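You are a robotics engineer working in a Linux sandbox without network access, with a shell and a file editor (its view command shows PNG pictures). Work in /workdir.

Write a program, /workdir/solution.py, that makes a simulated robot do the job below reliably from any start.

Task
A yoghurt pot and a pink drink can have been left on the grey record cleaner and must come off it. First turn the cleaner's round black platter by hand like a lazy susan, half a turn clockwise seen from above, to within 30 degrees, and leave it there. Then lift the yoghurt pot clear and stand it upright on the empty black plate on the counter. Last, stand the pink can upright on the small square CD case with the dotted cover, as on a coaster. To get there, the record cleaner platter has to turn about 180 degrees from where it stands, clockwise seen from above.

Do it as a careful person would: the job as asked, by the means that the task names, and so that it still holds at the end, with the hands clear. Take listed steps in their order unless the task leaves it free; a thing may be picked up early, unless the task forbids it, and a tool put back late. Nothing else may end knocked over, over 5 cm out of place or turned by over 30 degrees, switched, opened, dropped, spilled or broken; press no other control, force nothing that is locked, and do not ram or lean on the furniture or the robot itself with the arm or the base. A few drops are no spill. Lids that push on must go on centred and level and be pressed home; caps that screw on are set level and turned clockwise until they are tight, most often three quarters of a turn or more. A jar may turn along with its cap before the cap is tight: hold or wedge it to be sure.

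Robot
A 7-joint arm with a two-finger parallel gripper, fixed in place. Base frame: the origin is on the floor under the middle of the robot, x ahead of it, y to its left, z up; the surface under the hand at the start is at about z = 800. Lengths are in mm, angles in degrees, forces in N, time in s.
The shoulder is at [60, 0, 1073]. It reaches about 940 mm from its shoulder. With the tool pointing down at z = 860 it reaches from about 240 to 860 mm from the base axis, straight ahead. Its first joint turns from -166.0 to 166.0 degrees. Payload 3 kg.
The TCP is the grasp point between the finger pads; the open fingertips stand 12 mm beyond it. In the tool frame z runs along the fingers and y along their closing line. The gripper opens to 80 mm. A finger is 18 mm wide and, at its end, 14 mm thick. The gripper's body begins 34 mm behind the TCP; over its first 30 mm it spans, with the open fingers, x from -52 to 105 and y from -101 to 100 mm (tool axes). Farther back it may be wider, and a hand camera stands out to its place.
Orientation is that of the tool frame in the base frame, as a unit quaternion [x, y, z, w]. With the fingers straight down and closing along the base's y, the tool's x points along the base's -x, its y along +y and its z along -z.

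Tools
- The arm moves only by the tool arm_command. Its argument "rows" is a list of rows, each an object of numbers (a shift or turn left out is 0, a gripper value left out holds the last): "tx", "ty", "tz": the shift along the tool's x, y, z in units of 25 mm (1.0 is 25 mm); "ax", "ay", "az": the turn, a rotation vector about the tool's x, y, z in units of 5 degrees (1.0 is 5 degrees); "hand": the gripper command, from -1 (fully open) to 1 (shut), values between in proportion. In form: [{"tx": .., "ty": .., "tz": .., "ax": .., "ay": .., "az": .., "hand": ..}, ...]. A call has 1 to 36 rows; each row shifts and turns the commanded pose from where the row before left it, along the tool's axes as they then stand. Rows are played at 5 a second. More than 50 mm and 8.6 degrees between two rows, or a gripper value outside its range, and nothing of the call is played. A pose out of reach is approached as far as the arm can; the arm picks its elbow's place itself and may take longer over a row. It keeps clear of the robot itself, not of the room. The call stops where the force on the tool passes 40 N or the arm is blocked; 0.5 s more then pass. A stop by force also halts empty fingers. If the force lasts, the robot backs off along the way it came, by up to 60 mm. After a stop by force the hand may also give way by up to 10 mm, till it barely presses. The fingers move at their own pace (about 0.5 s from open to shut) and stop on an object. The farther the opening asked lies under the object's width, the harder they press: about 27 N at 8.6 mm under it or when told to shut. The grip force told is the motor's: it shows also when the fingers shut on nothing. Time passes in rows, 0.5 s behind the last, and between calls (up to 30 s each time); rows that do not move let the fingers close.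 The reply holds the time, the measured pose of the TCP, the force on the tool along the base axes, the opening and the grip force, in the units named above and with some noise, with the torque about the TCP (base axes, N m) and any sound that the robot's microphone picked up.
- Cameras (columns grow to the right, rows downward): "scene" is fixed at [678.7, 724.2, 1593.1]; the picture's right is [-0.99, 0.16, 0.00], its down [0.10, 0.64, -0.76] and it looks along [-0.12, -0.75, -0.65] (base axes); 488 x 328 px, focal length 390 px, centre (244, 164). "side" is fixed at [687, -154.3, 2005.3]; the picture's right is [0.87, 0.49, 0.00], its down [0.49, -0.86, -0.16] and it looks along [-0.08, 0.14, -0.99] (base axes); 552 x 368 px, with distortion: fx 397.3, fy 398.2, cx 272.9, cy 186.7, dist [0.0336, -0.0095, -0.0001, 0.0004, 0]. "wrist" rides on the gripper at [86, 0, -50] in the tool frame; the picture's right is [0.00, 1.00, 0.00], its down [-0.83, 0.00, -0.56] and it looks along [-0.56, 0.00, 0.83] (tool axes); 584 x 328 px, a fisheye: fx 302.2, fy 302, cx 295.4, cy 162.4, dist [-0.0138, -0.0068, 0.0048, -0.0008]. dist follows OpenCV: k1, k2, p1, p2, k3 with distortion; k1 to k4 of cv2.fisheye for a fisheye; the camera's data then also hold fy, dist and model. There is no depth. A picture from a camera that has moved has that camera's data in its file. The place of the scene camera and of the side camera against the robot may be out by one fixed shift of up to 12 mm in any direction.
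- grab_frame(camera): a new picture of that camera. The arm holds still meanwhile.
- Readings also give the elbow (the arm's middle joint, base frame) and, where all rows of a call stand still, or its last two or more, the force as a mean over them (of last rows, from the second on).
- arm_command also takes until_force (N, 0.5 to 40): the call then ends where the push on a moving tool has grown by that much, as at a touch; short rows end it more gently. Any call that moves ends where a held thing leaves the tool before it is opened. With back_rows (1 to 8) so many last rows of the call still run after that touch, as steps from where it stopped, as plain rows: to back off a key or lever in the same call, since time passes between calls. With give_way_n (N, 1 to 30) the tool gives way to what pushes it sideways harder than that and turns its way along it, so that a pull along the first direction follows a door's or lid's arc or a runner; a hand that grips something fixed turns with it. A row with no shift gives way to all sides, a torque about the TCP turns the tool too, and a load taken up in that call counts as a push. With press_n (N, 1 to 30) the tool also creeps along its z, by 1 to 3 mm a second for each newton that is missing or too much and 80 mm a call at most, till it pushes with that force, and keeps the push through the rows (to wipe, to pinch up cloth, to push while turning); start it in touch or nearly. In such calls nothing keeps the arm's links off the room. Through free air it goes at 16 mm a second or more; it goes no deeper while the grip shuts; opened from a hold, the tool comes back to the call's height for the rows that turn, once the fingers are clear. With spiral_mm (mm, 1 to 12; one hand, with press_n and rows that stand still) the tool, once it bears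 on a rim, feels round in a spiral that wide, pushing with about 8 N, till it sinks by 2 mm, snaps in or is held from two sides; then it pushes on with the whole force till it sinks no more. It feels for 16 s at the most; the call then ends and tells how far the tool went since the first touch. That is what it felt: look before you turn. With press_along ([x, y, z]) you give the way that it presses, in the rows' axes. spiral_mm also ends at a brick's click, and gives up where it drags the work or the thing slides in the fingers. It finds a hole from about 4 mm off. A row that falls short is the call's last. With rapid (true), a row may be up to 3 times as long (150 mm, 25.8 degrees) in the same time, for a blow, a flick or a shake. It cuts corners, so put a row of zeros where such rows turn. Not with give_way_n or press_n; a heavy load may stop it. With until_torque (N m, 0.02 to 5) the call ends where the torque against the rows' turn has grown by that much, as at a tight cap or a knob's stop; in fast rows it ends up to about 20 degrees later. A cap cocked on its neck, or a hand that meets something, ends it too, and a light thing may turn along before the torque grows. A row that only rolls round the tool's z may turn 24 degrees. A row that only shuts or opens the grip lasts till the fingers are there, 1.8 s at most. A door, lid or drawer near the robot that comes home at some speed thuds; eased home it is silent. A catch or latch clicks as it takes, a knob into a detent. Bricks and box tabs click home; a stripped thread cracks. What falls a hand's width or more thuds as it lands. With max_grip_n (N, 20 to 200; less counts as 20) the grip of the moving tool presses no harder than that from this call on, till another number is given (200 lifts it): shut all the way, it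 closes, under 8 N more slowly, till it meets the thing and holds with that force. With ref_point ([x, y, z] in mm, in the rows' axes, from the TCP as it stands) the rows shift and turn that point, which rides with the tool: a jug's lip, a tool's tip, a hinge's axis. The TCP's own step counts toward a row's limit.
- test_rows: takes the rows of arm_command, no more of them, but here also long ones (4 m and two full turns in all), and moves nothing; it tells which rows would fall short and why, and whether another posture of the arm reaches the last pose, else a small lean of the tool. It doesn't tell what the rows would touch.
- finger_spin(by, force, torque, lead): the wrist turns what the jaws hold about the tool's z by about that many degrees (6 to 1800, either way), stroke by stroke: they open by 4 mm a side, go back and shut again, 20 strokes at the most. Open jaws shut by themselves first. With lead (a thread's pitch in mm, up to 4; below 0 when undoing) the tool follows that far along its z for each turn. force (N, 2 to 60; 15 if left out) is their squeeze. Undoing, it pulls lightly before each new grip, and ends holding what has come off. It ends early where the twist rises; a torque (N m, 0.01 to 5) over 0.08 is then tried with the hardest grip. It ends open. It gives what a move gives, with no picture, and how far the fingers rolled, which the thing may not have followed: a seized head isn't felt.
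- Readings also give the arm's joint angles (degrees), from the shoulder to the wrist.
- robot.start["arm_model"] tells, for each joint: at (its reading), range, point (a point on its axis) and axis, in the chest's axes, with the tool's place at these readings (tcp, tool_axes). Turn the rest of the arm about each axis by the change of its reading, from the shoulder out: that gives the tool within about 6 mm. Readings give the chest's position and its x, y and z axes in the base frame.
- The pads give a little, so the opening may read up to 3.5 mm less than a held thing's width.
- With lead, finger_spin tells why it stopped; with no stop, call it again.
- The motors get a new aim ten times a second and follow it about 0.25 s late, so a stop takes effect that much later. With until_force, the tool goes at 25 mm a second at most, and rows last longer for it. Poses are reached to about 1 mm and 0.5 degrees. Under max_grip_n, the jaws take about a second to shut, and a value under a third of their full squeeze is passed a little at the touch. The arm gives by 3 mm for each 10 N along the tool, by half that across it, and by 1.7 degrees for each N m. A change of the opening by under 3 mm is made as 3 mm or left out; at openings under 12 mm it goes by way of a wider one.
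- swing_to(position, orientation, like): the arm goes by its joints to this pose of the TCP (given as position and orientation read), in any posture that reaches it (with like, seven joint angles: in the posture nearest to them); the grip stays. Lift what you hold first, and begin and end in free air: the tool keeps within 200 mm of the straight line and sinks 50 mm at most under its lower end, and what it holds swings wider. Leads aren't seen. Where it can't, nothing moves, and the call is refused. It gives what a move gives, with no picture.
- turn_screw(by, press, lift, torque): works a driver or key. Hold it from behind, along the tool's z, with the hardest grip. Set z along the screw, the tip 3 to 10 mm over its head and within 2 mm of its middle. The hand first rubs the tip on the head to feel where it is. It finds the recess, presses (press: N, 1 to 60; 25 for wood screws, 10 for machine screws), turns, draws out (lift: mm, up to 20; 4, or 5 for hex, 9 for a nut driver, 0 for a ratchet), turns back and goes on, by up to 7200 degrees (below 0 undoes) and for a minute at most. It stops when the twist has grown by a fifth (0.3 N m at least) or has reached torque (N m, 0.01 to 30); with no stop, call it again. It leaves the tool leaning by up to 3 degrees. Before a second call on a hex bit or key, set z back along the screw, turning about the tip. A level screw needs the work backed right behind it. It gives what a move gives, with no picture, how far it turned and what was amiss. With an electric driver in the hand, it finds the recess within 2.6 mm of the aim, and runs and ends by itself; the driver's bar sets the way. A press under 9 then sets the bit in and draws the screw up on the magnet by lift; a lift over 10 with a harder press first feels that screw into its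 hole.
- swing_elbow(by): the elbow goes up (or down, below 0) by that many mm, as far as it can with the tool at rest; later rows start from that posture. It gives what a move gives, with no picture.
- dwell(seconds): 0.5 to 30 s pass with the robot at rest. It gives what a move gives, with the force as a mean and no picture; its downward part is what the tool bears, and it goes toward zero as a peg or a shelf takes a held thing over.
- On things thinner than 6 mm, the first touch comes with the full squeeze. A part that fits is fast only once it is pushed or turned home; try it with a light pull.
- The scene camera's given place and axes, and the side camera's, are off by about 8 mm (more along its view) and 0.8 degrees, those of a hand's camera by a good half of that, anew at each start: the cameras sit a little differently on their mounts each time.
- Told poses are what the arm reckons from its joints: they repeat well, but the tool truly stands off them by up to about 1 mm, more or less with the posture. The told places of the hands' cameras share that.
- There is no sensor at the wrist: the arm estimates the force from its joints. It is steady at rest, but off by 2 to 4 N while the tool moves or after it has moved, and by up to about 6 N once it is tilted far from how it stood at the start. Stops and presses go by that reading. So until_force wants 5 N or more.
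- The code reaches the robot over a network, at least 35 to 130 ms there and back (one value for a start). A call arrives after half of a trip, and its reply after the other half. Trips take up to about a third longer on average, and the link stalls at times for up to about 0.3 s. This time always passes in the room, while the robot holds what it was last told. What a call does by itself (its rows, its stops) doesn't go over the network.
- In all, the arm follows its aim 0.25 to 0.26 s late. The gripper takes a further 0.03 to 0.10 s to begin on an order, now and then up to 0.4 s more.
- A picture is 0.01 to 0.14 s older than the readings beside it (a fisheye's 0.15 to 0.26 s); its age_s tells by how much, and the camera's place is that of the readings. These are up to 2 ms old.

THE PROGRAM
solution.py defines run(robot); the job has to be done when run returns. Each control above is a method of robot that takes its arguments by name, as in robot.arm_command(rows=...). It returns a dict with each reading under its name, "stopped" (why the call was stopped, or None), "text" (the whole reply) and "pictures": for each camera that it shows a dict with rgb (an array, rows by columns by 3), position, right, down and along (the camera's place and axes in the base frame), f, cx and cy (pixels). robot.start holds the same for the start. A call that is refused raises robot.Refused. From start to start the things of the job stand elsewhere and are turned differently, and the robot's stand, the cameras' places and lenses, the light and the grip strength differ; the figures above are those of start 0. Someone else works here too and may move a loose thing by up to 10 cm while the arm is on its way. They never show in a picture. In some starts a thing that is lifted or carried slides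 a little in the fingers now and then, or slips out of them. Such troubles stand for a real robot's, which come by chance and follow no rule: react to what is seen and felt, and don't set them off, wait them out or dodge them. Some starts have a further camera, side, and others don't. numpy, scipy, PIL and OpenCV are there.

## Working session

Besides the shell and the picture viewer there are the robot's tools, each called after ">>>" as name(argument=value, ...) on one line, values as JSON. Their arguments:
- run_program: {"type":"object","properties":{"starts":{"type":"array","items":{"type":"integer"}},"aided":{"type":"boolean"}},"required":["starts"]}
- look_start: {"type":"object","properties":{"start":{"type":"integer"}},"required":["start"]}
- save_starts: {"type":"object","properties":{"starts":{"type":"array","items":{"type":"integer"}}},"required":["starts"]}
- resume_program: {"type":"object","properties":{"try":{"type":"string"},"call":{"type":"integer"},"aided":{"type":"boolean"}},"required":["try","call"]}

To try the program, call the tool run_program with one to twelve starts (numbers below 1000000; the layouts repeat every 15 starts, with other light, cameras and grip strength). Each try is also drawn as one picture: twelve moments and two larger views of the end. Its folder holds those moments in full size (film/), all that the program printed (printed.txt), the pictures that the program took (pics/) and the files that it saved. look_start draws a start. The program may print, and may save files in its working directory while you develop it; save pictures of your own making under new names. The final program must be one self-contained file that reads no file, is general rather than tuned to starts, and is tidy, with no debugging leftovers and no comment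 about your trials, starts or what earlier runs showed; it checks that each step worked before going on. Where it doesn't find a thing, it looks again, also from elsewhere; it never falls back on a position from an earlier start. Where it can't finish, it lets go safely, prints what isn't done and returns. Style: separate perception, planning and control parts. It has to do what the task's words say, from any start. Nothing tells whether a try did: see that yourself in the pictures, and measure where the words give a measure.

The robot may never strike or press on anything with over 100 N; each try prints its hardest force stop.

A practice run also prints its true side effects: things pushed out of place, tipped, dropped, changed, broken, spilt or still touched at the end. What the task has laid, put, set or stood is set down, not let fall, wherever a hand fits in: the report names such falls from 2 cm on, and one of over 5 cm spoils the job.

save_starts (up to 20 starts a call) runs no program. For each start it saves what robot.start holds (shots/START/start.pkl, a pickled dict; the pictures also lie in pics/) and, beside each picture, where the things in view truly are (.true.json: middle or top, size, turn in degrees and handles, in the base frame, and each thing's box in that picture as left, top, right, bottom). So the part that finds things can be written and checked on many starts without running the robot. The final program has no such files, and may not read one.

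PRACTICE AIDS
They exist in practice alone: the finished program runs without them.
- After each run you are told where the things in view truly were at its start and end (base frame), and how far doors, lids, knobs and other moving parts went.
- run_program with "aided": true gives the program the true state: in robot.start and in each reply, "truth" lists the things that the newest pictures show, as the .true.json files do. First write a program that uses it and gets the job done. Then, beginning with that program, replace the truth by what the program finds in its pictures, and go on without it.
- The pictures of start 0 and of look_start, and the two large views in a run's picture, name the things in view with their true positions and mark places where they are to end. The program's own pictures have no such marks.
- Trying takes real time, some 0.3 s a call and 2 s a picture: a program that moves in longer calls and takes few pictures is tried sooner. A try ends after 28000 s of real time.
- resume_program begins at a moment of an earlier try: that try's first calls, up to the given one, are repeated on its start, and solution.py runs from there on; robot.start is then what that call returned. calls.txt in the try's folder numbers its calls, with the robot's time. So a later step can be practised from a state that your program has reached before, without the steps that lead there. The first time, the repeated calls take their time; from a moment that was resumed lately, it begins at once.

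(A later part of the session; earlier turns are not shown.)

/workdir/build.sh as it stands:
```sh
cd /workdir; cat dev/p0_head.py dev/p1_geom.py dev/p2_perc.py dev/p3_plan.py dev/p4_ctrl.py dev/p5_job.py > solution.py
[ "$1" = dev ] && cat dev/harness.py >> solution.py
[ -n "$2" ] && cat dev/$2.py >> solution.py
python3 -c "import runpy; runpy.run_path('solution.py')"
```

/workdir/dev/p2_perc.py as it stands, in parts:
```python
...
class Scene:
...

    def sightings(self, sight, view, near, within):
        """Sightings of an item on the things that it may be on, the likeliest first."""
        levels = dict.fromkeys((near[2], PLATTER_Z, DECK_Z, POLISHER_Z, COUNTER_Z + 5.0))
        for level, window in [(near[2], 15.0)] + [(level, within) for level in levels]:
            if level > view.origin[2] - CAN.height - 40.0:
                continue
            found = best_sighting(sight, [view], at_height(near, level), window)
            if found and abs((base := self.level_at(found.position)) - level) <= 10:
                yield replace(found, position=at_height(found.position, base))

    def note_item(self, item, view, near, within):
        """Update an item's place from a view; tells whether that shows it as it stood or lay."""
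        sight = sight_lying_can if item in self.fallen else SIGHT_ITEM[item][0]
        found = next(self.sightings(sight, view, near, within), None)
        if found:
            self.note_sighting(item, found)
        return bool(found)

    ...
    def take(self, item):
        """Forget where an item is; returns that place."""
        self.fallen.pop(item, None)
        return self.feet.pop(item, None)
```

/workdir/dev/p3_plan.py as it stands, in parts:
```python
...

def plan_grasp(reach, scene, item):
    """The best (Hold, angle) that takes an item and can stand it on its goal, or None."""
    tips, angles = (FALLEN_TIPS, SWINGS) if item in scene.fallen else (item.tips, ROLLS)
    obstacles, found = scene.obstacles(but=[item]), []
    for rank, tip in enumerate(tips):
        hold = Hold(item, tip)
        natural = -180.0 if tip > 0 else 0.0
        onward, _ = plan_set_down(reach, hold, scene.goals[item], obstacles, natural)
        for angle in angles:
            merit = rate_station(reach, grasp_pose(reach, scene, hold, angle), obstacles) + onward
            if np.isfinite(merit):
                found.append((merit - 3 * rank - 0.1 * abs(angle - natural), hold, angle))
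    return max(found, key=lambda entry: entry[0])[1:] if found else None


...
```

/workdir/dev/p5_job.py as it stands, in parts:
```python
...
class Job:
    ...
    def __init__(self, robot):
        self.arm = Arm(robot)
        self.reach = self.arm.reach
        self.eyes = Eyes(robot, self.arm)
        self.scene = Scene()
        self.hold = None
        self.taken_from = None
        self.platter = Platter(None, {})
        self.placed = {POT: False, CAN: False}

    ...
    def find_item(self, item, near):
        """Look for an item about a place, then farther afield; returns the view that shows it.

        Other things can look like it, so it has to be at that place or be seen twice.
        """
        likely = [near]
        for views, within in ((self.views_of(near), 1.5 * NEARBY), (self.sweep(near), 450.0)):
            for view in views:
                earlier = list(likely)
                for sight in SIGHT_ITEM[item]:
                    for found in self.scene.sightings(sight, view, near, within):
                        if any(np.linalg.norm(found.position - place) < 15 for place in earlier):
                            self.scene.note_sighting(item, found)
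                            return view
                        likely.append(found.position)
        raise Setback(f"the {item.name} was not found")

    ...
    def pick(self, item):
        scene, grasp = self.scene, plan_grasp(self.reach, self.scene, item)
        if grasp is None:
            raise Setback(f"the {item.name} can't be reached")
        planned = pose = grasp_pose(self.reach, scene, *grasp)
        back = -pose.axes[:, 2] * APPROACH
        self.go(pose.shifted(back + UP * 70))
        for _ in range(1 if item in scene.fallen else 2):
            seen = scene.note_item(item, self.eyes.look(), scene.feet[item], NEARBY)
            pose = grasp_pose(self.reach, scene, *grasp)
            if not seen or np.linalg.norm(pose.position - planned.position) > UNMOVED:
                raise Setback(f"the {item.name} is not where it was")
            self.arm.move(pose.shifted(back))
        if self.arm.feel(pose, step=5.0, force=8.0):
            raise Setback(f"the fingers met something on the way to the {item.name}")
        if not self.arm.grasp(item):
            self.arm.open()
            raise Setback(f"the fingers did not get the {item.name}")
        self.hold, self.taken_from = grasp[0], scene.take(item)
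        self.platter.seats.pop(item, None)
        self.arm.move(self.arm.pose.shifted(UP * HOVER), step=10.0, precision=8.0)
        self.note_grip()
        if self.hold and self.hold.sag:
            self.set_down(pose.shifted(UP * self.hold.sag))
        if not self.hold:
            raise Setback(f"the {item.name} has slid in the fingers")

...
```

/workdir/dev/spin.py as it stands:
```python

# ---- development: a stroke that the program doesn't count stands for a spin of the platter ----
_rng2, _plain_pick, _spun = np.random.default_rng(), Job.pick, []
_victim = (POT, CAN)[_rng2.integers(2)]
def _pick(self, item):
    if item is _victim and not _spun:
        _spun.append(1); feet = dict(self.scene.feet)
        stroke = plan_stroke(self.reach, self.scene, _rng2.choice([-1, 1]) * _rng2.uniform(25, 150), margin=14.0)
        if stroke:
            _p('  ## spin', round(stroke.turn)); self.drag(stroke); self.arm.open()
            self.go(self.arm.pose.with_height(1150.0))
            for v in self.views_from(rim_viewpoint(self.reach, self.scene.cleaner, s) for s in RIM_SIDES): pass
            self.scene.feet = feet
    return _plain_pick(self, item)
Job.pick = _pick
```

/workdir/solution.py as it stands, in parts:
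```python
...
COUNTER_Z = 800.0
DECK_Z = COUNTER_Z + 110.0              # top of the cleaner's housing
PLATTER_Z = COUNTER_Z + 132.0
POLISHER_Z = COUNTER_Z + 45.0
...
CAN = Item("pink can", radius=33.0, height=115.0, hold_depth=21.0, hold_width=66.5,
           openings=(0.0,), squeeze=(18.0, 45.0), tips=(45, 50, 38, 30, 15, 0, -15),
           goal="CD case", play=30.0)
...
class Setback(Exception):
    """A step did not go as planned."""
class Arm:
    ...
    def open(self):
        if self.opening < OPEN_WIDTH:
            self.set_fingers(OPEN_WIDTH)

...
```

```bash
cd /workdir && grep -n "not where" runs/029_start404/trace.txt | head -3; L=$(grep -n "not where" runs/029_start404/trace.txt | head -1 | cut -d: -f1); sed -n "$((L-22)),$((L+25))p" runs/029_start404/trace.txt | cut -c1-220; echo; L=$(grep -n "not where" runs/029_start23/trace.txt | head -1 | cut -d: -f1); sed -n "$((L-14)),$((L+18))p" runs/029_start23/trace.txt | cut -c1-220
```

```text
140:  >> Setback: the yoghurt pot is not where it was.
153:  >> Setback: the yoghurt pot is not where it was.
166:  >> Setback: the yoghurt pot is not where it was.
    sight_can 0.15 [344.0, 763.0, 910.0] 0 err [-9.5, -42.7]
    sight_can 0.33 [354.0, 806.0, 845.0] 0 err [1.2, 0.0]
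    sight_can 0.40 [363.0, 829.0, 805.0] 0 err [9.7, 22.7]
50 arm 15  t 135.1 [256.9, 639.6, 1202.0] F [0.5, 1.7, 0.2] w 0.0 gf 20.4 q [75, 30, -9, 57, 17, 101, 59]  
51 look wrist
    sight_cleaner 1.54 [337.0, 748.0, 932.0] 46 err [-0.8, 0.5]
    sight_can -0.16 [345.0, 744.0, 932.0] 0 err [-8.3, -62.4]
    sight_can 1.95 [354.0, 807.0, 932.0] 0 err [0.8, 1.4]
52 arm 36  t 143.3 [77.5, 869.2, 1064.9] F [-0.3, 0.6, -0.1] w 0.0 gf 20.6 q [83, 53, 16, 49, -32, 52, -142]  
53 arm 3  t 144.5 [76.7, 869.8, 1064.4] F [0.3, 1.1, -0.2] w 0.0 gf 20.5 q [83, 53, 16, 49, -32, 52, -142]  
54 look wrist
    sight_mark 2.87 [245.0, 852.0, 932.0] 132
    turn 179.6 -> 183.0 mark 132.0 true 183.2
55 arm 4 {'max_grip_n': 20.0} t 146.6 [76.8, 869.8, 1064.3] F [0.3, 1.1, -0.1] w 80.0 gf 0.0 q [83, 53, 16, 49, -32, 52, -142]  
56 arm 30  t 153.6 [268.8, 726.6, 1109.7] F [0.1, 1.4, 0.4] w 80.0 gf 0.0 q [76, 35, -3, 65, 2, 73, -1]  
57 look wrist
    sight_pot 1.61 [271.0, 734.0, 932.0] 0 err [-0.7, 2.2]
58 arm 6  t 155.6 [269.0, 726.8, 1039.0] F [0.2, 0.4, 0.1] w 80.0 gf 0.0 q [77, 36, -4, 74, 3, 62, -1]  
59 look wrist
    sight_pot 0.57 [285.0, 755.0, 910.0] 0 err [13.4, 22.7]
    sight_pot 0.55 [337.0, 852.0, 845.0] 0 err [64.7, 120.5]
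    sight_pot 0.39 [295.0, 843.0, 805.0] 0 err [23.3, 110.9]
  >> Setback: the yoghurt pot is not where it was.
60 arm 11  t 158.8 [239.1, 622.2, 1180.7] F [-0.8, 0.0, 0.5] w 80.0 gf 0.0 q [77, 16, -3, 81, 1, 83, -1]  
61 look wrist
    sight_pot 1.63 [272.0, 735.0, 932.0] 0 err [0.2, 2.9]
    sight_plate 0.03 [283.0, 472.0, 806.0] 0 err [96.2, 109.2]
62 arm 10  t 162.2 [270.2, 727.2, 1109.2] F [-1.2, 0.9, 0.1] w 80.0 gf 0.0 q [75, 35, -2, 64, 1, 73, -1]  
63 look wrist
    sight_pot 1.61 [271.0, 734.0, 932.0] 0 err [-0.7, 1.9]
64 arm 6  t 164.2 [269.1, 726.7, 1039.1] F [0.0, 0.9, 0.2] w 80.0 gf 0.2 q [77, 36, -4, 74, 3, 62, -1]  
65 look wrist
    sight_pot 0.57 [285.0, 755.0, 910.0] 0 err [13.1, 22.7]
    sight_pot 0.52 [336.0, 851.0, 845.0] 0 err [64.1, 119.2]
    sight_pot 0.37 [294.0, 843.0, 805.0] 0 err [22.4, 111.1]
  >> Setback: the yoghurt pot is not where it was.
66 arm 11  t 167.4 [239.4, 622.0, 1180.3] F [0.2, -0.5, -0.7] w 80.0 gf 0.1 q [77, 16, -3, 81, 1, 83, -1]  
67 look wrist
    sight_pot 1.62 [272.0, 735.0, 932.0] 0 err [-0.1, 2.8]
    sight_plate 0.08 [318.0, 436.0, 806.0] 0 err [131.2, 73.2]
68 arm 10  t 170.6 [269.5, 727.9, 1110.3] F [-1.5, 0.3, 1.3] w 80.0 gf 0.0 q [75, 35, -2, 64, 1, 72, 0]  
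69 look wrist
    sight_pot 1.59 [271.0, 734.0, 932.0] 0 err [-0.7, 2.0]
70 arm 6  t 172.6 [269.1, 726.0, 1039.5] F [-0.3, 0.5, 0.1] w 80.0 gf 0.1 q [77, 35, -4, 74, 3, 62, -2]  
71 look wrist
    sight_pot 0.54 [284.0, 755.0, 910.0] 0 err [12.5, 22.7]
    sight_pot 0.55 [278.0, 810.0, 845.0] 0 err [5.6, 78.1]
    sight_pot 0.37 [294.0, 838.0, 805.0] 0 err [21.5, 106.4]

    sight_can 1.88 [412.0, 718.0, 932.0] 0 err [0.2, 0.0]
42 arm 30  t 112.4 [75.7, 870.7, 1062.6] F [-0.4, 0.2, -0.2] w 0.0 gf 0.1 q [88, 53, 7, 49, -24, 51, -145]  
43 look wrist
    sight_mark 3.00 [254.0, 859.0, 932.0] 128
    turn 178.8 -> 187.0 mark 128.0 true 186.3
44 arm 4 {'max_grip_n': 20.0} t 114.2 [75.7, 870.7, 1062.7] F [-0.4, 0.1, -0.2] w 80.1 gf 0.0 q [88, 53, 7, 49, -24, 51, -145]  
45 arm 34  t 122.2 [290.0, 717.6, 1111.0] F [-0.3, -1.5, 0.5] w 80.1 gf 0.1 q [79, 45, -14, 46, 10, 90, 26]  
46 look wrist
    sight_pot 1.63 [290.0, 717.0, 932.0] 0 err [0.7, 0.5]
47 arm 6  t 124.0 [289.6, 717.8, 1039.0] F [-0.4, -2.1, 1.3] w 80.1 gf 0.1 q [83, 43, -18, 61, 13, 78, 25]  
48 look wrist
    sight_pot 0.65 [303.0, 740.0, 910.0] 0 err [14.2, 23.2]
    sight_pot 0.52 [339.0, 742.0, 845.0] 0 err [50.2, 25.4]
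    sight_pot 0.47 [338.0, 809.0, 805.0] 0 err [48.7, 92.3]
  >> Setback: the yoghurt pot is not where it was.
49 arm 11  t 127.1 [252.5, 607.4, 1181.1] F [-0.8, -0.9, -0.4] w 80.1 gf 0.0 q [85, 14, -15, 84, 4, 82, -2]  
50 look wrist
    sight_pot 1.62 [290.0, 718.0, 932.0] 0 err [1.0, 0.8]
    sight_plate 0.22 [321.0, 435.0, 806.0] 0 err [145.6, 32.5]
51 arm 10  t 130.3 [289.8, 717.8, 1109.4] F [0.5, -0.7, -0.5] w 80.1 gf 0.1 q [81, 46, -18, 46, 13, 90, 26]  
52 look wrist
    sight_pot 1.64 [290.0, 717.0, 932.0] 0 err [0.7, 0.4]
53 arm 6  t 132.2 [289.4, 717.4, 1041.2] F [0.5, 0.1, -0.7] w 80.1 gf 0.1 q [83, 43, -18, 61, 12, 77, 24]  
54 look wrist
    sight_pot 1.63 [290.0, 717.0, 932.0] 0 err [0.7, 0.4]
55 arm 5  t 133.9 [289.5, 717.5, 1039.8] F [0.2, -0.4, -0.1] w 80.1 gf 0.1 q [83, 43, -18, 61, 12, 77, 25]  
56 arm 11 {'until_force': 8.0} t 136.6 [289.9, 717.4, 984.2] F [0.8, -1.1, 0.7] w 80.1 gf 0.1 q [83, 45, -17, 66, 12, 71, 24]  
57 arm 4 {'max_grip_n': 20.0} t 139.0 [289.8, 717.4, 984.4] F [0.9, -1.1, 0.7] w 60.8 gf 9.5 q [83, 45, -17, 66, 12, 71, 24]  
58 arm 4 {'max_grip_n': 20.0} t 140.9 [289.8, 717.4, 984.5] F [1.0, -1.1, 0.7] w 59.8 gf 20.5 q [83, 45, -17, 66, 12, 71, 24]  
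59 arm 7  t 142.9 [290.0, 717.7, 1008.8] F [0.4, -1.1, -1.9] w 60.6 gf 16.8 q [83, 44, -17, 64, 12, 74, 25]  
60 arm 20  t 147.6 [177.3, 402.0, 989.9] F [0.7, -0.5, -1.4] w 60.6 gf 17.3 q [94, -17, -20, 149, -8, 47, 36]  
61 look wrist
      TRUE yoghurt pot [289.0, 717.0, 966.0] -> [177.0, 401.0, 965.0] tilt 0
```

```bash
cd /workdir && python3 - <<'E'
p='dev/p2_perc.py'; s=open(p).read()
old='''    def sightings(self, sight, view, near, within):
        """Sightings of an item on the things that it may be on, the likeliest first."""
        levels = dict.fromkeys((near[2], PLATTER_Z, DECK_Z, POLISHER_Z, COUNTER_Z + 5.0))
        for level, window in [(near[2], 15.0)] + [(level, within) for level in levels]:
            if level > view.origin[2] - CAN.height - 40.0:
                continue
'''
new='''    def sightings(self, item, sight, view, near, within):
        """Sightings of an item on the things that it may be on, the likeliest first."""
        levels = dict.fromkeys((near[2], PLATTER_Z, DECK_Z, POLISHER_Z, COUNTER_Z + 5.0))
        for level, window in [(near[2], 15.0)] + [(level, within) for level in levels]:
            if level + item.height > view.origin[2] - 20.0:
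                continue
'''
assert old in s; s=s.replace(old,new)
s=s.replace("next(self.sightings(sight, view, near, within), None)","next(self.sightings(item, sight, view, near, within), None)")
open(p,'w').write(s)

p='dev/p3_plan.py'; s=open(p).read()
old='''def plan_grasp(reach, scene, item):
    """The best (Hold, angle) that takes an item and can stand it on its goal, or None."""
'''
new='''def plan_grasp(reach, scene, item, failed=()):
    """The best (Hold, angle) that takes an item and can stand it on its goal, or None.

    Grasps that are like those that have failed count for less.
    """
'''
assert old in s; s=s.replace(old,new)
old='''            if np.isfinite(merit):
                found.append((merit - 3 * rank - 0.1 * abs(angle - natural), hold, angle))
'''
new='''            merit -= 3 * rank + 0.1 * abs(angle - natural)
            merit -= 4 * sum(abs(h.tip - tip) < 10 and abs(a - angle) < 35 for h, a in failed)
            if np.isfinite(merit):
                found.append((merit, hold, angle))
'''
assert old in s; s=s.replace(old,new)
open(p,'w').write(s)

p='dev/p5_job.py'; s=open(p).read()
s=s.replace("self.scene.sightings(sight, view, near, within)","self.scene.sightings(item, sight, view, near, within)")
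old='''        scene, grasp = self.scene, plan_grasp(self.reach, self.scene, item)
        if grasp is None:
            raise Setback(f"the {item.name} can't be reached")
'''
new='''        """Look at an item from close by, grip it and lift it off what it stands on."""
        scene, grasp = self.scene, plan_grasp(self.reach, self.scene, item, self.failed_grasps)
        if grasp is None:
            raise Setback(f"the {item.name} can't be reached")
        self.failed_grasps.append(grasp)
'''
assert old in s; s=s.replace(old,new)
old='''        self.hold, self.taken_from = grasp[0], scene.take(item)
'''
new='''        self.hold, self.taken_from, self.failed_grasps = grasp[0], scene.take(item), []
'''
assert old in s; s=s.replace(old,new)
old='''        self.taken_from = None
'''
new='''        self.taken_from = None
        self.failed_grasps = []
'''
assert old in s; s=s.replace(old,new)
open(p,'w').write(s)
E
grep -n "sightings(" dev/p*.py dev/drop.py dev/perturb.py dev/spin.py; bash build.sh && awk 'length>100{print FILENAME": "FNR": "length}' solution.py; bash build.sh dev
```

```text
dev/p2_perc.py:582:    def sightings(self, item, sight, view, near, within):
dev/p2_perc.py:595:        found = next(self.sightings(item, sight, view, near, within), None)
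dev/p5_job.py:127:                    for found in self.scene.sightings(item, sight, view, near, within):
```

>>> run_program(starts=[404,314,500,501,502,503,504,505], aided=true)

```text
start 404: the program ran to its end; ended at 232 s after 90 calls; force stops 0; side effects: none; picture: runs/030_start404/film.png
truly, at the start (base frame, mm): record cleaner platter middle [338.0, 748.0, 924.0], turned to -0.0 degrees (shut 0.0, open 360.0); yoghurt pot middle [403.0, 768.0, 966.0], turned -68.0 degrees; side plate middle [187.0, 363.0, 810.0], turned -142.0 degrees; drink can middle [326.0, 689.0, 989.0], turned -42.0 degrees; compact disc case middle [805.0, 225.0, 805.0], turned -141.0 degrees; disc polisher crank middle [500.0, 266.0, 850.0], turned to 0.0 degrees (shut 0.0, open 360.0); record cleaner power button middle [389.0, 460.0, 913.0], slid to -0.0 (shut 0.0, open 2.0); disc polisher lid middle [586.0, 360.0, 842.0], turned to -0.0 degrees (shut 0.0, open 105.0); disc polisher middle [552.0, 325.0, 820.0], turned -45.0 degrees; record cleaner turn button middle [361.0, 488.0, 913.0], slid to -0.0 (shut 0.0, open 2.0)
truly, at the end (base frame, mm): record cleaner platter middle [338.0, 748.0, 924.0], turned to 182.2 degrees (shut 0.0, open 360.0); yoghurt pot middle [187.0, 362.0, 840.0], turned 109.0 degrees; side plate middle [187.0, 363.0, 810.0], turned -142.0 degrees; drink can middle [806.0, 225.0, 868.0], turned 83.0 degrees; compact disc case middle [805.0, 225.0, 805.0], turned -141.0 degrees; record cleaner fluid button middle [332.0, 516.0, 913.0], slid to -0.0 (shut 0.0, open 2.0); record cleaner turn button middle [361.0, 488.0, 913.0], slid to -0.0 (shut 0.0, open 2.0); record cleaner vacuum button middle [304.0, 544.0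, 913.0], slid to -0.0 (shut 0.0, open 2.0); record cleaner power button middle [389.0, 460.0, 913.0], slid to -0.0 (shut 0.0, open 2.0); record cleaner velvet lips middle [471.0, 563.0, 935.0], slid to -0.0 (shut 0.0, open 4.0); velvet record brush middle [0.0, 566.0, 816.0], turned 125.0 degrees; disc polisher crank middle [500.0, 266.0, 850.0], turned to 0.0 degrees (shut 0.0, open 360.0)
truly, parts that move: record cleaner platter turns from 0 (shut) to 360 (open) degrees: -0 at the start, -0 to 182.2 on the way, 182.2 at the end; disc polisher crank turns from 0 (shut) to 360 (open) degrees: 0 at the start, 0 to 0 on the way, 0 at the end; record cleaner power button slides from 0 (shut) to 2 (open) mm: -0 at the start, -0 to -0 on the way, -0 at the end; disc polisher lid turns from 0 (shut) to 105 (open) degrees: -0 at the start, -0 to -0 on the way, -0 at the end; record cleaner turn button slides from 0 (shut) to 2 (open) mm: -0 at the start, -0 to -0 on the way, -0 at the end; record cleaner vacuum button slides from 0 (shut) to 2 (open) mm: -0 at the start, -0 to -0 on the way, -0 at the end; record cleaner fluid button slides from 0 (shut) to 2 (open) mm: -0 at the start, -0 to -0 on the way, -0 at the end; record cleaner velvet lips slides from 0 (shut) to 4 (open) mm: -0 at the start, -0 to -0 on the way, -0 at the end
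Setback: the yoghurt pot has been moved.
Setback: the yoghurt pot has been moved.
Done; the platter has turned by 182 degrees.

start 314: the program ran to its end; ended at 216 s after 82 calls; force stops 0; side effects: none; picture: runs/030_start314/film.png
truly, at the start (base frame, mm): record cleaner platter middle [338.0, 748.0, 924.0], turned to -0.0 degrees (shut 0.0, open 360.0); yoghurt pot middle [403.0, 768.0, 966.0], turned -68.0 degrees; side plate middle [187.0, 363.0, 810.0], turned -142.0 degrees; drink can middle [326.0, 689.0, 989.0], turned -42.0 degrees; compact disc case middle [805.0, 225.0, 805.0], turned -141.0 degrees; record cleaner power button middle [389.0, 460.0, 913.0], slid to -0.0 (shut 0.0, open 2.0); record cleaner turn button middle [361.0, 488.0, 913.0], slid to -0.0 (shut 0.0, open 2.0); record cleaner fluid button middle [332.0, 516.0, 913.0], slid to -0.0 (shut 0.0, open 2.0); record cleaner vacuum button middle [304.0, 544.0, 913.0], slid to -0.0 (shut 0.0, open 2.0); disc polisher crank middle [500.0, 266.0, 850.0], turned to 0.0 degrees (shut 0.0, open 360.0); record cleaner velvet lips middle [471.0, 563.0, 935.0], slid to -0.0 (shut 0.0, open 4.0)
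truly, at the end (base frame, mm): record cleaner platter middle [338.0, 748.0, 924.0], turned to 178.1 degrees (shut 0.0, open 360.0); yoghurt pot middle [186.0, 359.0, 840.0], turned 109.0 degrees; side plate middle [187.0, 363.0, 810.0], turned -142.0 degrees; drink can middle [805.0, 225.0, 868.0], turned 80.0 degrees; compact disc case middle [805.0, 225.0, 805.0], turned -141.0 degrees; record cleaner fluid button middle [332.0, 516.0, 913.0], slid to -0.0 (shut 0.0, open 2.0); record cleaner turn button middle [361.0, 488.0, 913.0], slid to -0.0 (shut 0.0, open 2.0); record cleaner vacuum button middle [304.0, 544.0, 913.0], slid to -0.0 (shut 0.0, open 2.0); record cleaner power button middle [389.0, 460.0, 913.0], slid to -0.0 (shut 0.0, open 2.0); record cleaner velvet lips middle [471.0, 563.0, 935.0], slid to -0.0 (shut 0.0, open 4.0); velvet record brush middle [0.0, 566.0, 816.0], turned 125.0 degrees; disc polisher crank middle [500.0, 266.0, 850.0], turned to 0.0 degrees (shut 0.0, open 360.0)
truly, parts that move: record cleaner platter turns from 0 (shut) to 360 (open) degrees: -0 at the start, -0 to 180.3 on the way, 178.1 at the end; record cleaner power button slides from 0 (shut) to 2 (open) mm: -0 at the start, -0 to -0 on the way, -0 at the end; record cleaner turn button slides from 0 (shut) to 2 (open) mm: -0 at the start, -0 to -0 on the way, -0 at the end; record cleaner fluid button slides from 0 (shut) to 2 (open) mm: -0 at the start, -0 to -0 on the way, -0 at the end; record cleaner vacuum button slides from 0 (shut) to 2 (open) mm: -0 at the start, -0 to -0 on the way, -0 at the end; disc polisher crank turns from 0 (shut) to 360 (open) degrees: 0 at the start, 0 to 0 on the way, 0 at the end; record cleaner velvet lips slides from 0 (shut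) to 4 (open) mm: -0 at the start, -0 to -0 on the way, -0 at the end; record cleaner suction arm turns from 0 (shut) to 50 (open) degrees: 0 at the start, 0 to 0 on the way, 0 at the end
Done; the platter has turned by 178 degrees.

start 500: the program ran to its end; ended at 183 s after 75 calls; force stops 0; side effects: none; picture: runs/030_start500/film.png
truly, at the start (base frame, mm): record cleaner platter middle [768.0, 240.0, 924.0], turned to -0.0 degrees (shut 0.0, open 360.0); yoghurt pot middle [819.0, 233.0, 966.0], turned 71.0 degrees; side plate middle [395.0, 31.0, 810.0], turned -100.0 degrees; drink can middle [721.0, 298.0, 989.0], turned -1.0 degrees; compact disc case middle [760.0, -428.0, 805.0], turned 167.0 degrees; record cleaner power button middle [600.0, 0.0, 913.0], slid to -0.0 (shut 0.0, open 2.0); record cleaner turn button middle [600.0, 40.0, 913.0], slid to -0.0 (shut 0.0, open 2.0); record cleaner fluid button middle [600.0, 80.0, 913.0], slid to -0.0 (shut 0.0, open 2.0); record cleaner vacuum button middle [600.0, 120.0, 913.0], slid to -0.0 (shut 0.0, open 2.0); record cleaner velvet lips middle [731.0, 15.0, 935.0], slid to -0.0 (shut 0.0, open 4.0); disc polisher crank middle [542.0, -215.0, 850.0], turned to 0.0 degrees (shut 0.0, open 360.0)
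truly, at the end (base frame, mm): record cleaner platter middle [768.0, 240.0, 924.0], turned to 169.2 degrees (shut 0.0, open 360.0); yoghurt pot middle [395.0, 30.0, 840.0], turned -114.0 degrees; side plate middle [395.0, 31.0, 810.0], turned -100.0 degrees; drink can middle [760.0, -430.0, 868.0], turned 139.0 degrees; compact disc case middle [760.0, -428.0, 805.0], turned 167.0 degrees; record cleaner turn button middle [600.0, 40.0, 913.0], slid to -0.0 (shut 0.0, open 2.0); record cleaner power button middle [600.0, 0.0, 913.0], slid to -0.0 (shut 0.0, open 2.0); record cleaner fluid button middle [600.0, 80.0, 913.0], slid to -0.0 (shut 0.0, open 2.0); record cleaner vacuum button middle [600.0, 120.0, 913.0], slid to -0.0 (shut 0.0, open 2.0); record cleaner velvet lips middle [731.0, 15.0, 935.0], slid to -0.0 (shut 0.0, open 4.0); record cleaner suction arm middle [795.0, 15.0, 948.0], turned to 0.0 degrees (shut 0.0, open 50.0); disc polisher crank middle [542.0, -215.0, 850.0], turned to 0.0 degrees (shut 0.0, open 360.0); disc polisher middle [620.0, -210.0, 820.0], turned -90.0 degrees; record cleaner middle [750.0, 190.0, 867.0], turned -90.0 degrees
truly, parts that move: record cleaner platter turns from 0 (shut) to 360 (open) degrees: -0 at the start, -0.3 to 171.1 on the way, 169.2 at the end; record cleaner power button slides from 0 (shut) to 2 (open) mm: -0 at the start, -0 to -0 on the way, -0 at the end; record cleaner turn button slides from 0 (shut) to 2 (open) mm: -0 at the start, -0 to -0 on the way, -0 at the end; record cleaner fluid button slides from 0 (shut) to 2 (open) mm: -0 at the start, -0 to -0 on the way, -0 at the end; record cleaner vacuum button slides from 0 (shut) to 2 (open) mm: -0 at the start, -0 to -0 on the way, -0 at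 the end; record cleaner velvet lips slides from 0 (shut) to 4 (open) mm: -0 at the start, -0 to -0 on the way, -0 at the end; disc polisher crank turns from 0 (shut) to 360 (open) degrees: 0 at the start, 0 to 0 on the way, 0 at the end; record cleaner suction arm turns from 0 (shut) to 50 (open) degrees: 0 at the start, 0 to 0 on the way, 0 at the end
Setback: the arm was stopped (it fell short).
Done; the platter has turned by 170 degrees.

start 501: the program ran to its end; ended at 178 s after 68 calls; force stops 0; side effects: none; picture: runs/030_start501/film.png
truly, at the start (base frame, mm): record cleaner platter middle [338.0, 677.0, 924.0], turned to 0.0 degrees (shut 0.0, open 360.0); yoghurt pot middle [347.0, 718.0, 966.0], turned 60.0 degrees; side plate middle [226.0, 274.0, 810.0], turned -133.0 degrees; drink can middle [265.0, 628.0, 989.0], turned -144.0 degrees; compact disc case middle [881.0, 304.0, 805.0], turned 44.0 degrees; velvet record brush middle [0.0, 495.0, 816.0], turned 125.0 degrees; record cleaner vacuum button middle [304.0, 474.0, 913.0], slid to -0.0 (shut 0.0, open 2.0); record cleaner fluid button middle [332.0, 445.0, 913.0], slid to -0.0 (shut 0.0, open 2.0)
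truly, at the end (base frame, mm): record cleaner platter middle [338.0, 677.0, 924.0], turned to 178.6 degrees (shut 0.0, open 360.0); yoghurt pot middle [229.0, 275.0, 840.0], turned -128.0 degrees; side plate middle [226.0, 274.0, 810.0], turned -133.0 degrees; drink can middle [880.0, 303.0, 868.0], turned -6.0 degrees; compact disc case middle [881.0, 304.0, 805.0], turned 44.0 degrees; record cleaner turn button middle [361.0, 417.0, 913.0], slid to -0.0 (shut 0.0, open 2.0); record cleaner fluid button middle [332.0, 445.0, 913.0], slid to -0.0 (shut 0.0, open 2.0); record cleaner power button middle [389.0, 389.0, 913.0], slid to -0.0 (shut 0.0, open 2.0); record cleaner vacuum button middle [304.0, 474.0, 913.0], slid to -0.0 (shut 0.0, open 2.0); record cleaner velvet lips middle [471.0, 492.0, 935.0], slid to -0.0 (shut 0.0, open 4.0); record cleaner suction arm middle [516.0, 537.0, 948.0], turned to 0.0 degrees (shut 0.0, open 50.0); disc polisher crank middle [500.0, 196.0, 850.0], turned to 0.0 degrees (shut 0.0, open 360.0); record cleaner middle [361.0, 629.0, 867.0], turned -45.0 degrees; disc polisher middle [552.0, 254.0, 820.0], turned -45.0 degrees; disc polisher lid middle [586.0, 289.0, 842.0], turned to -0.0 degrees (shut 0.0, open 105.0)
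truly, parts that move: record cleaner platter turns from 0 (shut) to 360 (open) degrees: 0 at the start, 0 to 180 on the way, 178.6 at the end; record cleaner vacuum button slides from 0 (shut) to 2 (open) mm: -0 at the start, -0 to -0 on the way, -0 at the end; record cleaner fluid button slides from 0 (shut) to 2 (open) mm: -0 at the start, -0 to -0 on the way, -0 at the end; record cleaner turn button slides from 0 (shut) to 2 (open) mm: -0 at the start, -0 to -0 on the way, -0 at the end; record cleaner power button slides from 0 (shut) to 2 (open) mm: -0 at the start, -0 to -0 on the way, -0 at the end; record cleaner suction arm turns from 0 (shut) to 50 (open) degrees: 0 at the start, 0 to 0 on the way, 0 at the end; record cleaner velvet lips slides from 0 (shut) to 4 (open) mm: -0 at the start, -0 to -0 on the way, -0 at the end; disc polisher lid turns from 0 (shut) to 105 (open) degrees: -0 at the start, -0 to -0 on the way, -0 at the end
Done; the platter has turned by 179 degrees.

start 502: the program ran to its end; ended at 197 s after 77 calls; force stops 0; side effects: none; picture: runs/030_start502/film.png
truly, at the start (base frame, mm): record cleaner platter middle [338.0, 748.0, 924.0], turned to 0.0 degrees (shut 0.0, open 360.0); yoghurt pot middle [377.0, 800.0, 966.0], turned -96.0 degrees; side plate middle [166.0, 375.0, 810.0], turned 44.0 degrees; drink can middle [253.0, 733.0, 989.0], turned -59.0 degrees; compact disc case middle [884.0, 387.0, 805.0], turned -153.0 degrees; record cleaner power button middle [389.0, 460.0, 913.0], slid to -0.0 (shut 0.0, open 2.0); record cleaner turn button middle [361.0, 488.0, 913.0], slid to -0.0 (shut 0.0, open 2.0); disc polisher crank middle [500.0, 266.0, 850.0], turned to 0.0 degrees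 (shut 0.0, open 360.0); record cleaner fluid button middle [332.0, 516.0, 913.0], slid to -0.0 (shut 0.0, open 2.0)
truly, at the end (base frame, mm): record cleaner platter middle [338.0, 748.0, 924.0], turned to 182.7 degrees (shut 0.0, open 360.0); yoghurt pot middle [166.0, 374.0, 840.0], turned 85.0 degrees; side plate middle [166.0, 375.0, 810.0], turned 44.0 degrees; drink can middle [885.0, 387.0, 868.0], turned 80.0 degrees; compact disc case middle [884.0, 387.0, 805.0], turned -153.0 degrees; record cleaner fluid button middle [332.0, 516.0, 913.0], slid to -0.0 (shut 0.0, open 2.0); record cleaner vacuum button middle [304.0, 544.0, 913.0], slid to -0.0 (shut 0.0, open 2.0); record cleaner turn button middle [361.0, 488.0, 913.0], slid to -0.0 (shut 0.0, open 2.0); record cleaner power button middle [389.0, 460.0, 913.0], slid to -0.0 (shut 0.0, open 2.0); record cleaner velvet lips middle [471.0, 563.0, 935.0], slid to -0.0 (shut 0.0, open 4.0); velvet record brush middle [0.0, 566.0, 816.0], turned 125.0 degrees
truly, parts that move: record cleaner platter turns from 0 (shut) to 360 (open) degrees: 0 at the start, -0.3 to 182.7 on the way, 182.7 at the end; record cleaner power button slides from 0 (shut) to 2 (open) mm: -0 at the start, -0 to -0 on the way, -0 at the end; record cleaner turn button slides from 0 (shut) to 2 (open) mm: -0 at the start, -0 to -0 on the way, -0 at the end; disc polisher crank turns from 0 (shut) to 360 (open) degrees: 0 at the start, 0 to 0 on the way, 0 at the end; record cleaner fluid button slides from 0 (shut) to 2 (open) mm: -0 at the start, -0 to -0 on the way, -0 at the end; record cleaner vacuum button slides from 0 (shut) to 2 (open) mm: -0 at the start, -0 to -0 on the way, -0 at the end; record cleaner suction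 arm turns from 0 (shut) to 50 (open) degrees: 0 at the start, 0 to 0 on the way, 0 at the end; record cleaner velvet lips slides from 0 (shut) to 4 (open) mm: -0 at the start, -0 to -0 on the way, -0 at the end
Done; the platter has turned by 184 degrees.

start 503: the program ran to its end; ended at 213 s after 83 calls; force stops 0; side effects: none; picture: runs/030_start503/film.png
truly, at the start (base frame, mm): record cleaner platter middle [338.0, 748.0, 924.0], turned to -0.0 degrees (shut 0.0, open 360.0); yoghurt pot middle [383.0, 785.0, 966.0], turned -50.0 degrees; side plate middle [175.0, 402.0, 810.0], turned 125.0 degrees; drink can middle [261.0, 770.0, 989.0], turned -42.0 degrees; compact disc case middle [769.0, 266.0, 805.0], turned -94.0 degrees; record cleaner turn button middle [361.0, 488.0, 913.0], slid to -0.0 (shut 0.0, open 2.0); record cleaner power button middle [389.0, 460.0, 913.0], slid to -0.0 (shut 0.0, open 2.0); record cleaner fluid button middle [332.0, 516.0, 913.0], slid to -0.0 (shut 0.0, open 2.0); record cleaner vacuum button middle [304.0, 544.0, 913.0], slid to -0.0 (shut 0.0, open 2.0); record cleaner velvet lips middle [471.0, 563.0, 935.0], slid to -0.0 (shut 0.0, open 4.0)
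truly, at the end (base frame, mm): record cleaner platter middle [338.0, 748.0, 924.0], turned to 182.4 degrees (shut 0.0, open 360.0); yoghurt pot middle [174.0, 400.0, 840.0], turned 130.0 degrees; side plate middle [175.0, 402.0, 810.0], turned 125.0 degrees; drink can middle [769.0, 267.0, 868.0], turned 92.0 degrees; compact disc case middle [769.0, 266.0, 805.0], turned -94.0 degrees; record cleaner fluid button middle [332.0, 516.0, 913.0], slid to -0.0 (shut 0.0, open 2.0); record cleaner vacuum button middle [304.0, 544.0, 913.0], slid to -0.0 (shut 0.0, open 2.0); record cleaner turn button middle [361.0, 488.0, 913.0], slid to -0.0 (shut 0.0, open 2.0); record cleaner power button middle [389.0, 460.0, 913.0], slid to -0.0 (shut 0.0, open 2.0); record cleaner velvet lips middle [471.0, 563.0, 935.0], slid to -0.0 (shut 0.0, open 4.0); velvet record brush middle [0.0, 566.0, 816.0], turned 125.0 degrees
truly, parts that move: record cleaner platter turns from 0 (shut) to 360 (open) degrees: -0 at the start, -0.3 to 182.7 on the way, 182.4 at the end; record cleaner turn button slides from 0 (shut) to 2 (open) mm: -0 at the start, -0 to -0 on the way, -0 at the end; record cleaner power button slides from 0 (shut) to 2 (open) mm: -0 at the start, -0 to -0 on the way, -0 at the end; record cleaner fluid button slides from 0 (shut) to 2 (open) mm: -0 at the start, -0 to -0 on the way, -0 at the end; record cleaner vacuum button slides from 0 (shut) to 2 (open) mm: -0 at the start, -0 to -0 on the way, -0 at the end; record cleaner velvet lips slides from 0 (shut) to 4 (open) mm: -0 at the start, -0 to -0 on the way, -0 at the end; record cleaner suction arm turns from 0 (shut) to 50 (open) degrees: 0 at the start, 0 to 0 on the way, 0 at the end; disc polisher lid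 turns from 0 (shut) to 105 (open) degrees: -0 at the start, -0 to -0 on the way, -0 at the end
Done; the platter has turned by 183 degrees.

start 504: the program ran to its end; ended at 213 s after 84 calls; force stops 0; side effects: none; picture: runs/030_start504/film.png
truly, at the start (base frame, mm): record cleaner platter middle [338.0, 748.0, 924.0], turned to -0.0 degrees (shut 0.0, open 360.0); yoghurt pot middle [378.0, 745.0, 966.0], turned 58.0 degrees; side plate middle [158.0, 411.0, 810.0], turned 111.0 degrees; drink can middle [288.0, 672.0, 989.0], turned 155.0 degrees; compact disc case middle [816.0, 225.0, 805.0], turned 100.0 degrees; record cleaner vacuum button middle [304.0, 544.0, 913.0], slid to -0.0 (shut 0.0, open 2.0); record cleaner fluid button middle [332.0, 516.0, 913.0], slid to -0.0 (shut 0.0, open 2.0); record cleaner turn button middle [361.0, 488.0, 913.0], slid to -0.0 (shut 0.0, open 2.0); record cleaner power button middle [389.0, 460.0, 913.0], slid to -0.0 (shut 0.0, open 2.0)
truly, at the end (base frame, mm): record cleaner platter middle [338.0, 748.0, 924.0], turned to 180.0 degrees (shut 0.0, open 360.0); yoghurt pot middle [158.0, 410.0, 840.0], turned -118.0 degrees; side plate middle [158.0, 411.0, 810.0], turned 111.0 degrees; drink can middle [815.0, 224.0, 868.0], turned -77.0 degrees; compact disc case middle [816.0, 225.0, 805.0], turned 100.0 degrees; record cleaner vacuum button middle [304.0, 544.0, 913.0], slid to -0.0 (shut 0.0, open 2.0); record cleaner fluid button middle [332.0, 516.0, 913.0], slid to -0.0 (shut 0.0, open 2.0); record cleaner turn button middle [361.0, 488.0, 913.0], slid to -0.0 (shut 0.0, open 2.0); record cleaner power button middle [389.0, 460.0, 913.0], slid to -0.0 (shut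 0.0, open 2.0); velvet record brush middle [0.0, 566.0, 816.0], turned 125.0 degrees; record cleaner velvet lips middle [471.0, 563.0, 935.0], slid to -0.0 (shut 0.0, open 4.0)
truly, parts that move: record cleaner platter turns from 0 (shut) to 360 (open) degrees: -0 at the start, -0.3 to 180.1 on the way, 180 at the end; record cleaner vacuum button slides from 0 (shut) to 2 (open) mm: -0 at the start, -0 to -0 on the way, -0 at the end; record cleaner fluid button slides from 0 (shut) to 2 (open) mm: -0 at the start, -0 to -0 on the way, -0 at the end; record cleaner turn button slides from 0 (shut) to 2 (open) mm: -0 at the start, -0 to -0 on the way, -0 at the end; record cleaner power button slides from 0 (shut) to 2 (open) mm: -0 at the start, -0 to -0 on the way, -0 at the end; record cleaner velvet lips slides from 0 (shut) to 4 (open) mm: -0 at the start, -0 to -0 on the way, -0 at the end; record cleaner suction arm turns from 0 (shut) to 50 (open) degrees: 0 at the start, 0 to 0 on the way, 0 at the end; disc polisher lid turns from 0 (shut) to 105 (open) degrees: -0 at the start, -0 to -0 on the way, -0 at the end
Done; the platter has turned by 181 degrees.

start 505: the program ran to its end; ended at 195 s after 75 calls; force stops 0; side effects: none; picture: runs/030_start505/film.png
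truly, at the start (base frame, mm): record cleaner platter middle [373.0, 713.0, 924.0], turned to -0.0 degrees (shut 0.0, open 360.0); yoghurt pot middle [444.0, 745.0, 966.0], turned -28.0 degrees; side plate middle [252.0, 334.0, 810.0], turned -127.0 degrees; drink can middle [307.0, 682.0, 989.0], turned -42.0 degrees; compact disc case middle [852.0, 317.0, 805.0], turned -44.0 degrees; disc polisher crank middle [536.0, 231.0, 850.0], turned to 0.0 degrees (shut 0.0, open 360.0); record cleaner power button middle [424.0, 424.0, 913.0], slid to -0.0 (shut 0.0, open 2.0); record cleaner turn button middle [396.0, 453.0, 913.0], slid to -0.0 (shut 0.0, open 2.0)
truly, at the end (base frame, mm): record cleaner platter middle [373.0, 713.0, 924.0], turned to 183.1 degrees (shut 0.0, open 360.0); yoghurt pot middle [253.0, 334.0, 840.0], turned 138.0 degrees; side plate middle [252.0, 334.0, 810.0], turned -127.0 degrees; drink can middle [852.0, 319.0, 868.0], turned 95.0 degrees; compact disc case middle [852.0, 317.0, 805.0], turned -44.0 degrees; record cleaner turn button middle [396.0, 453.0, 913.0], slid to -0.0 (shut 0.0, open 2.0); record cleaner fluid button middle [368.0, 481.0, 913.0], slid to -0.0 (shut 0.0, open 2.0); record cleaner power button middle [424.0, 424.0, 913.0], slid to -0.0 (shut 0.0, open 2.0); record cleaner vacuum button middle [339.0, 509.0, 913.0], slid to -0.0 (shut 0.0, open 2.0); record cleaner velvet lips middle [506.0, 528.0, 935.0], slid to -0.0 (shut 0.0, open 4.0); disc polisher crank middle [536.0, 231.0, 850.0], turned to 0.0 degrees (shut 0.0, open 360.0); record cleaner suction arm middle [551.0, 573.0, 948.0], turned to 0.0 degrees (shut 0.0, open 50.0); velvet record brush middle [35.0, 530.0, 816.0], turned 125.0 degrees
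truly, parts that move: record cleaner platter turns from 0 (shut) to 360 (open) degrees: -0 at the start, -0 to 183.1 on the way, 183.1 at the end; disc polisher crank turns from 0 (shut) to 360 (open) degrees: 0 at the start, 0 to 0 on the way, 0 at the end; record cleaner power button slides from 0 (shut) to 2 (open) mm: -0 at the start, -0 to -0 on the way, -0 at the end; record cleaner turn button slides from 0 (shut) to 2 (open) mm: -0 at the start, -0 to -0 on the way, -0 at the end; record cleaner vacuum button slides from 0 (shut) to 2 (open) mm: -0 at the start, -0 to -0 on the way, -0 at the end; record cleaner fluid button slides from 0 (shut) to 2 (open) mm: -0 at the start, -0 to -0 on the way, -0 at the end; record cleaner velvet lips slides from 0 (shut) to 4 (open) mm: -0 at the start, -0 to -0 on the way, -0 at the end; record cleaner suction arm turns from 0 (shut) to 50 (open) degrees: 0 at the start, 0 to 0 on the way, 0 at the end
Done; the platter has turned by 183 degrees.
```

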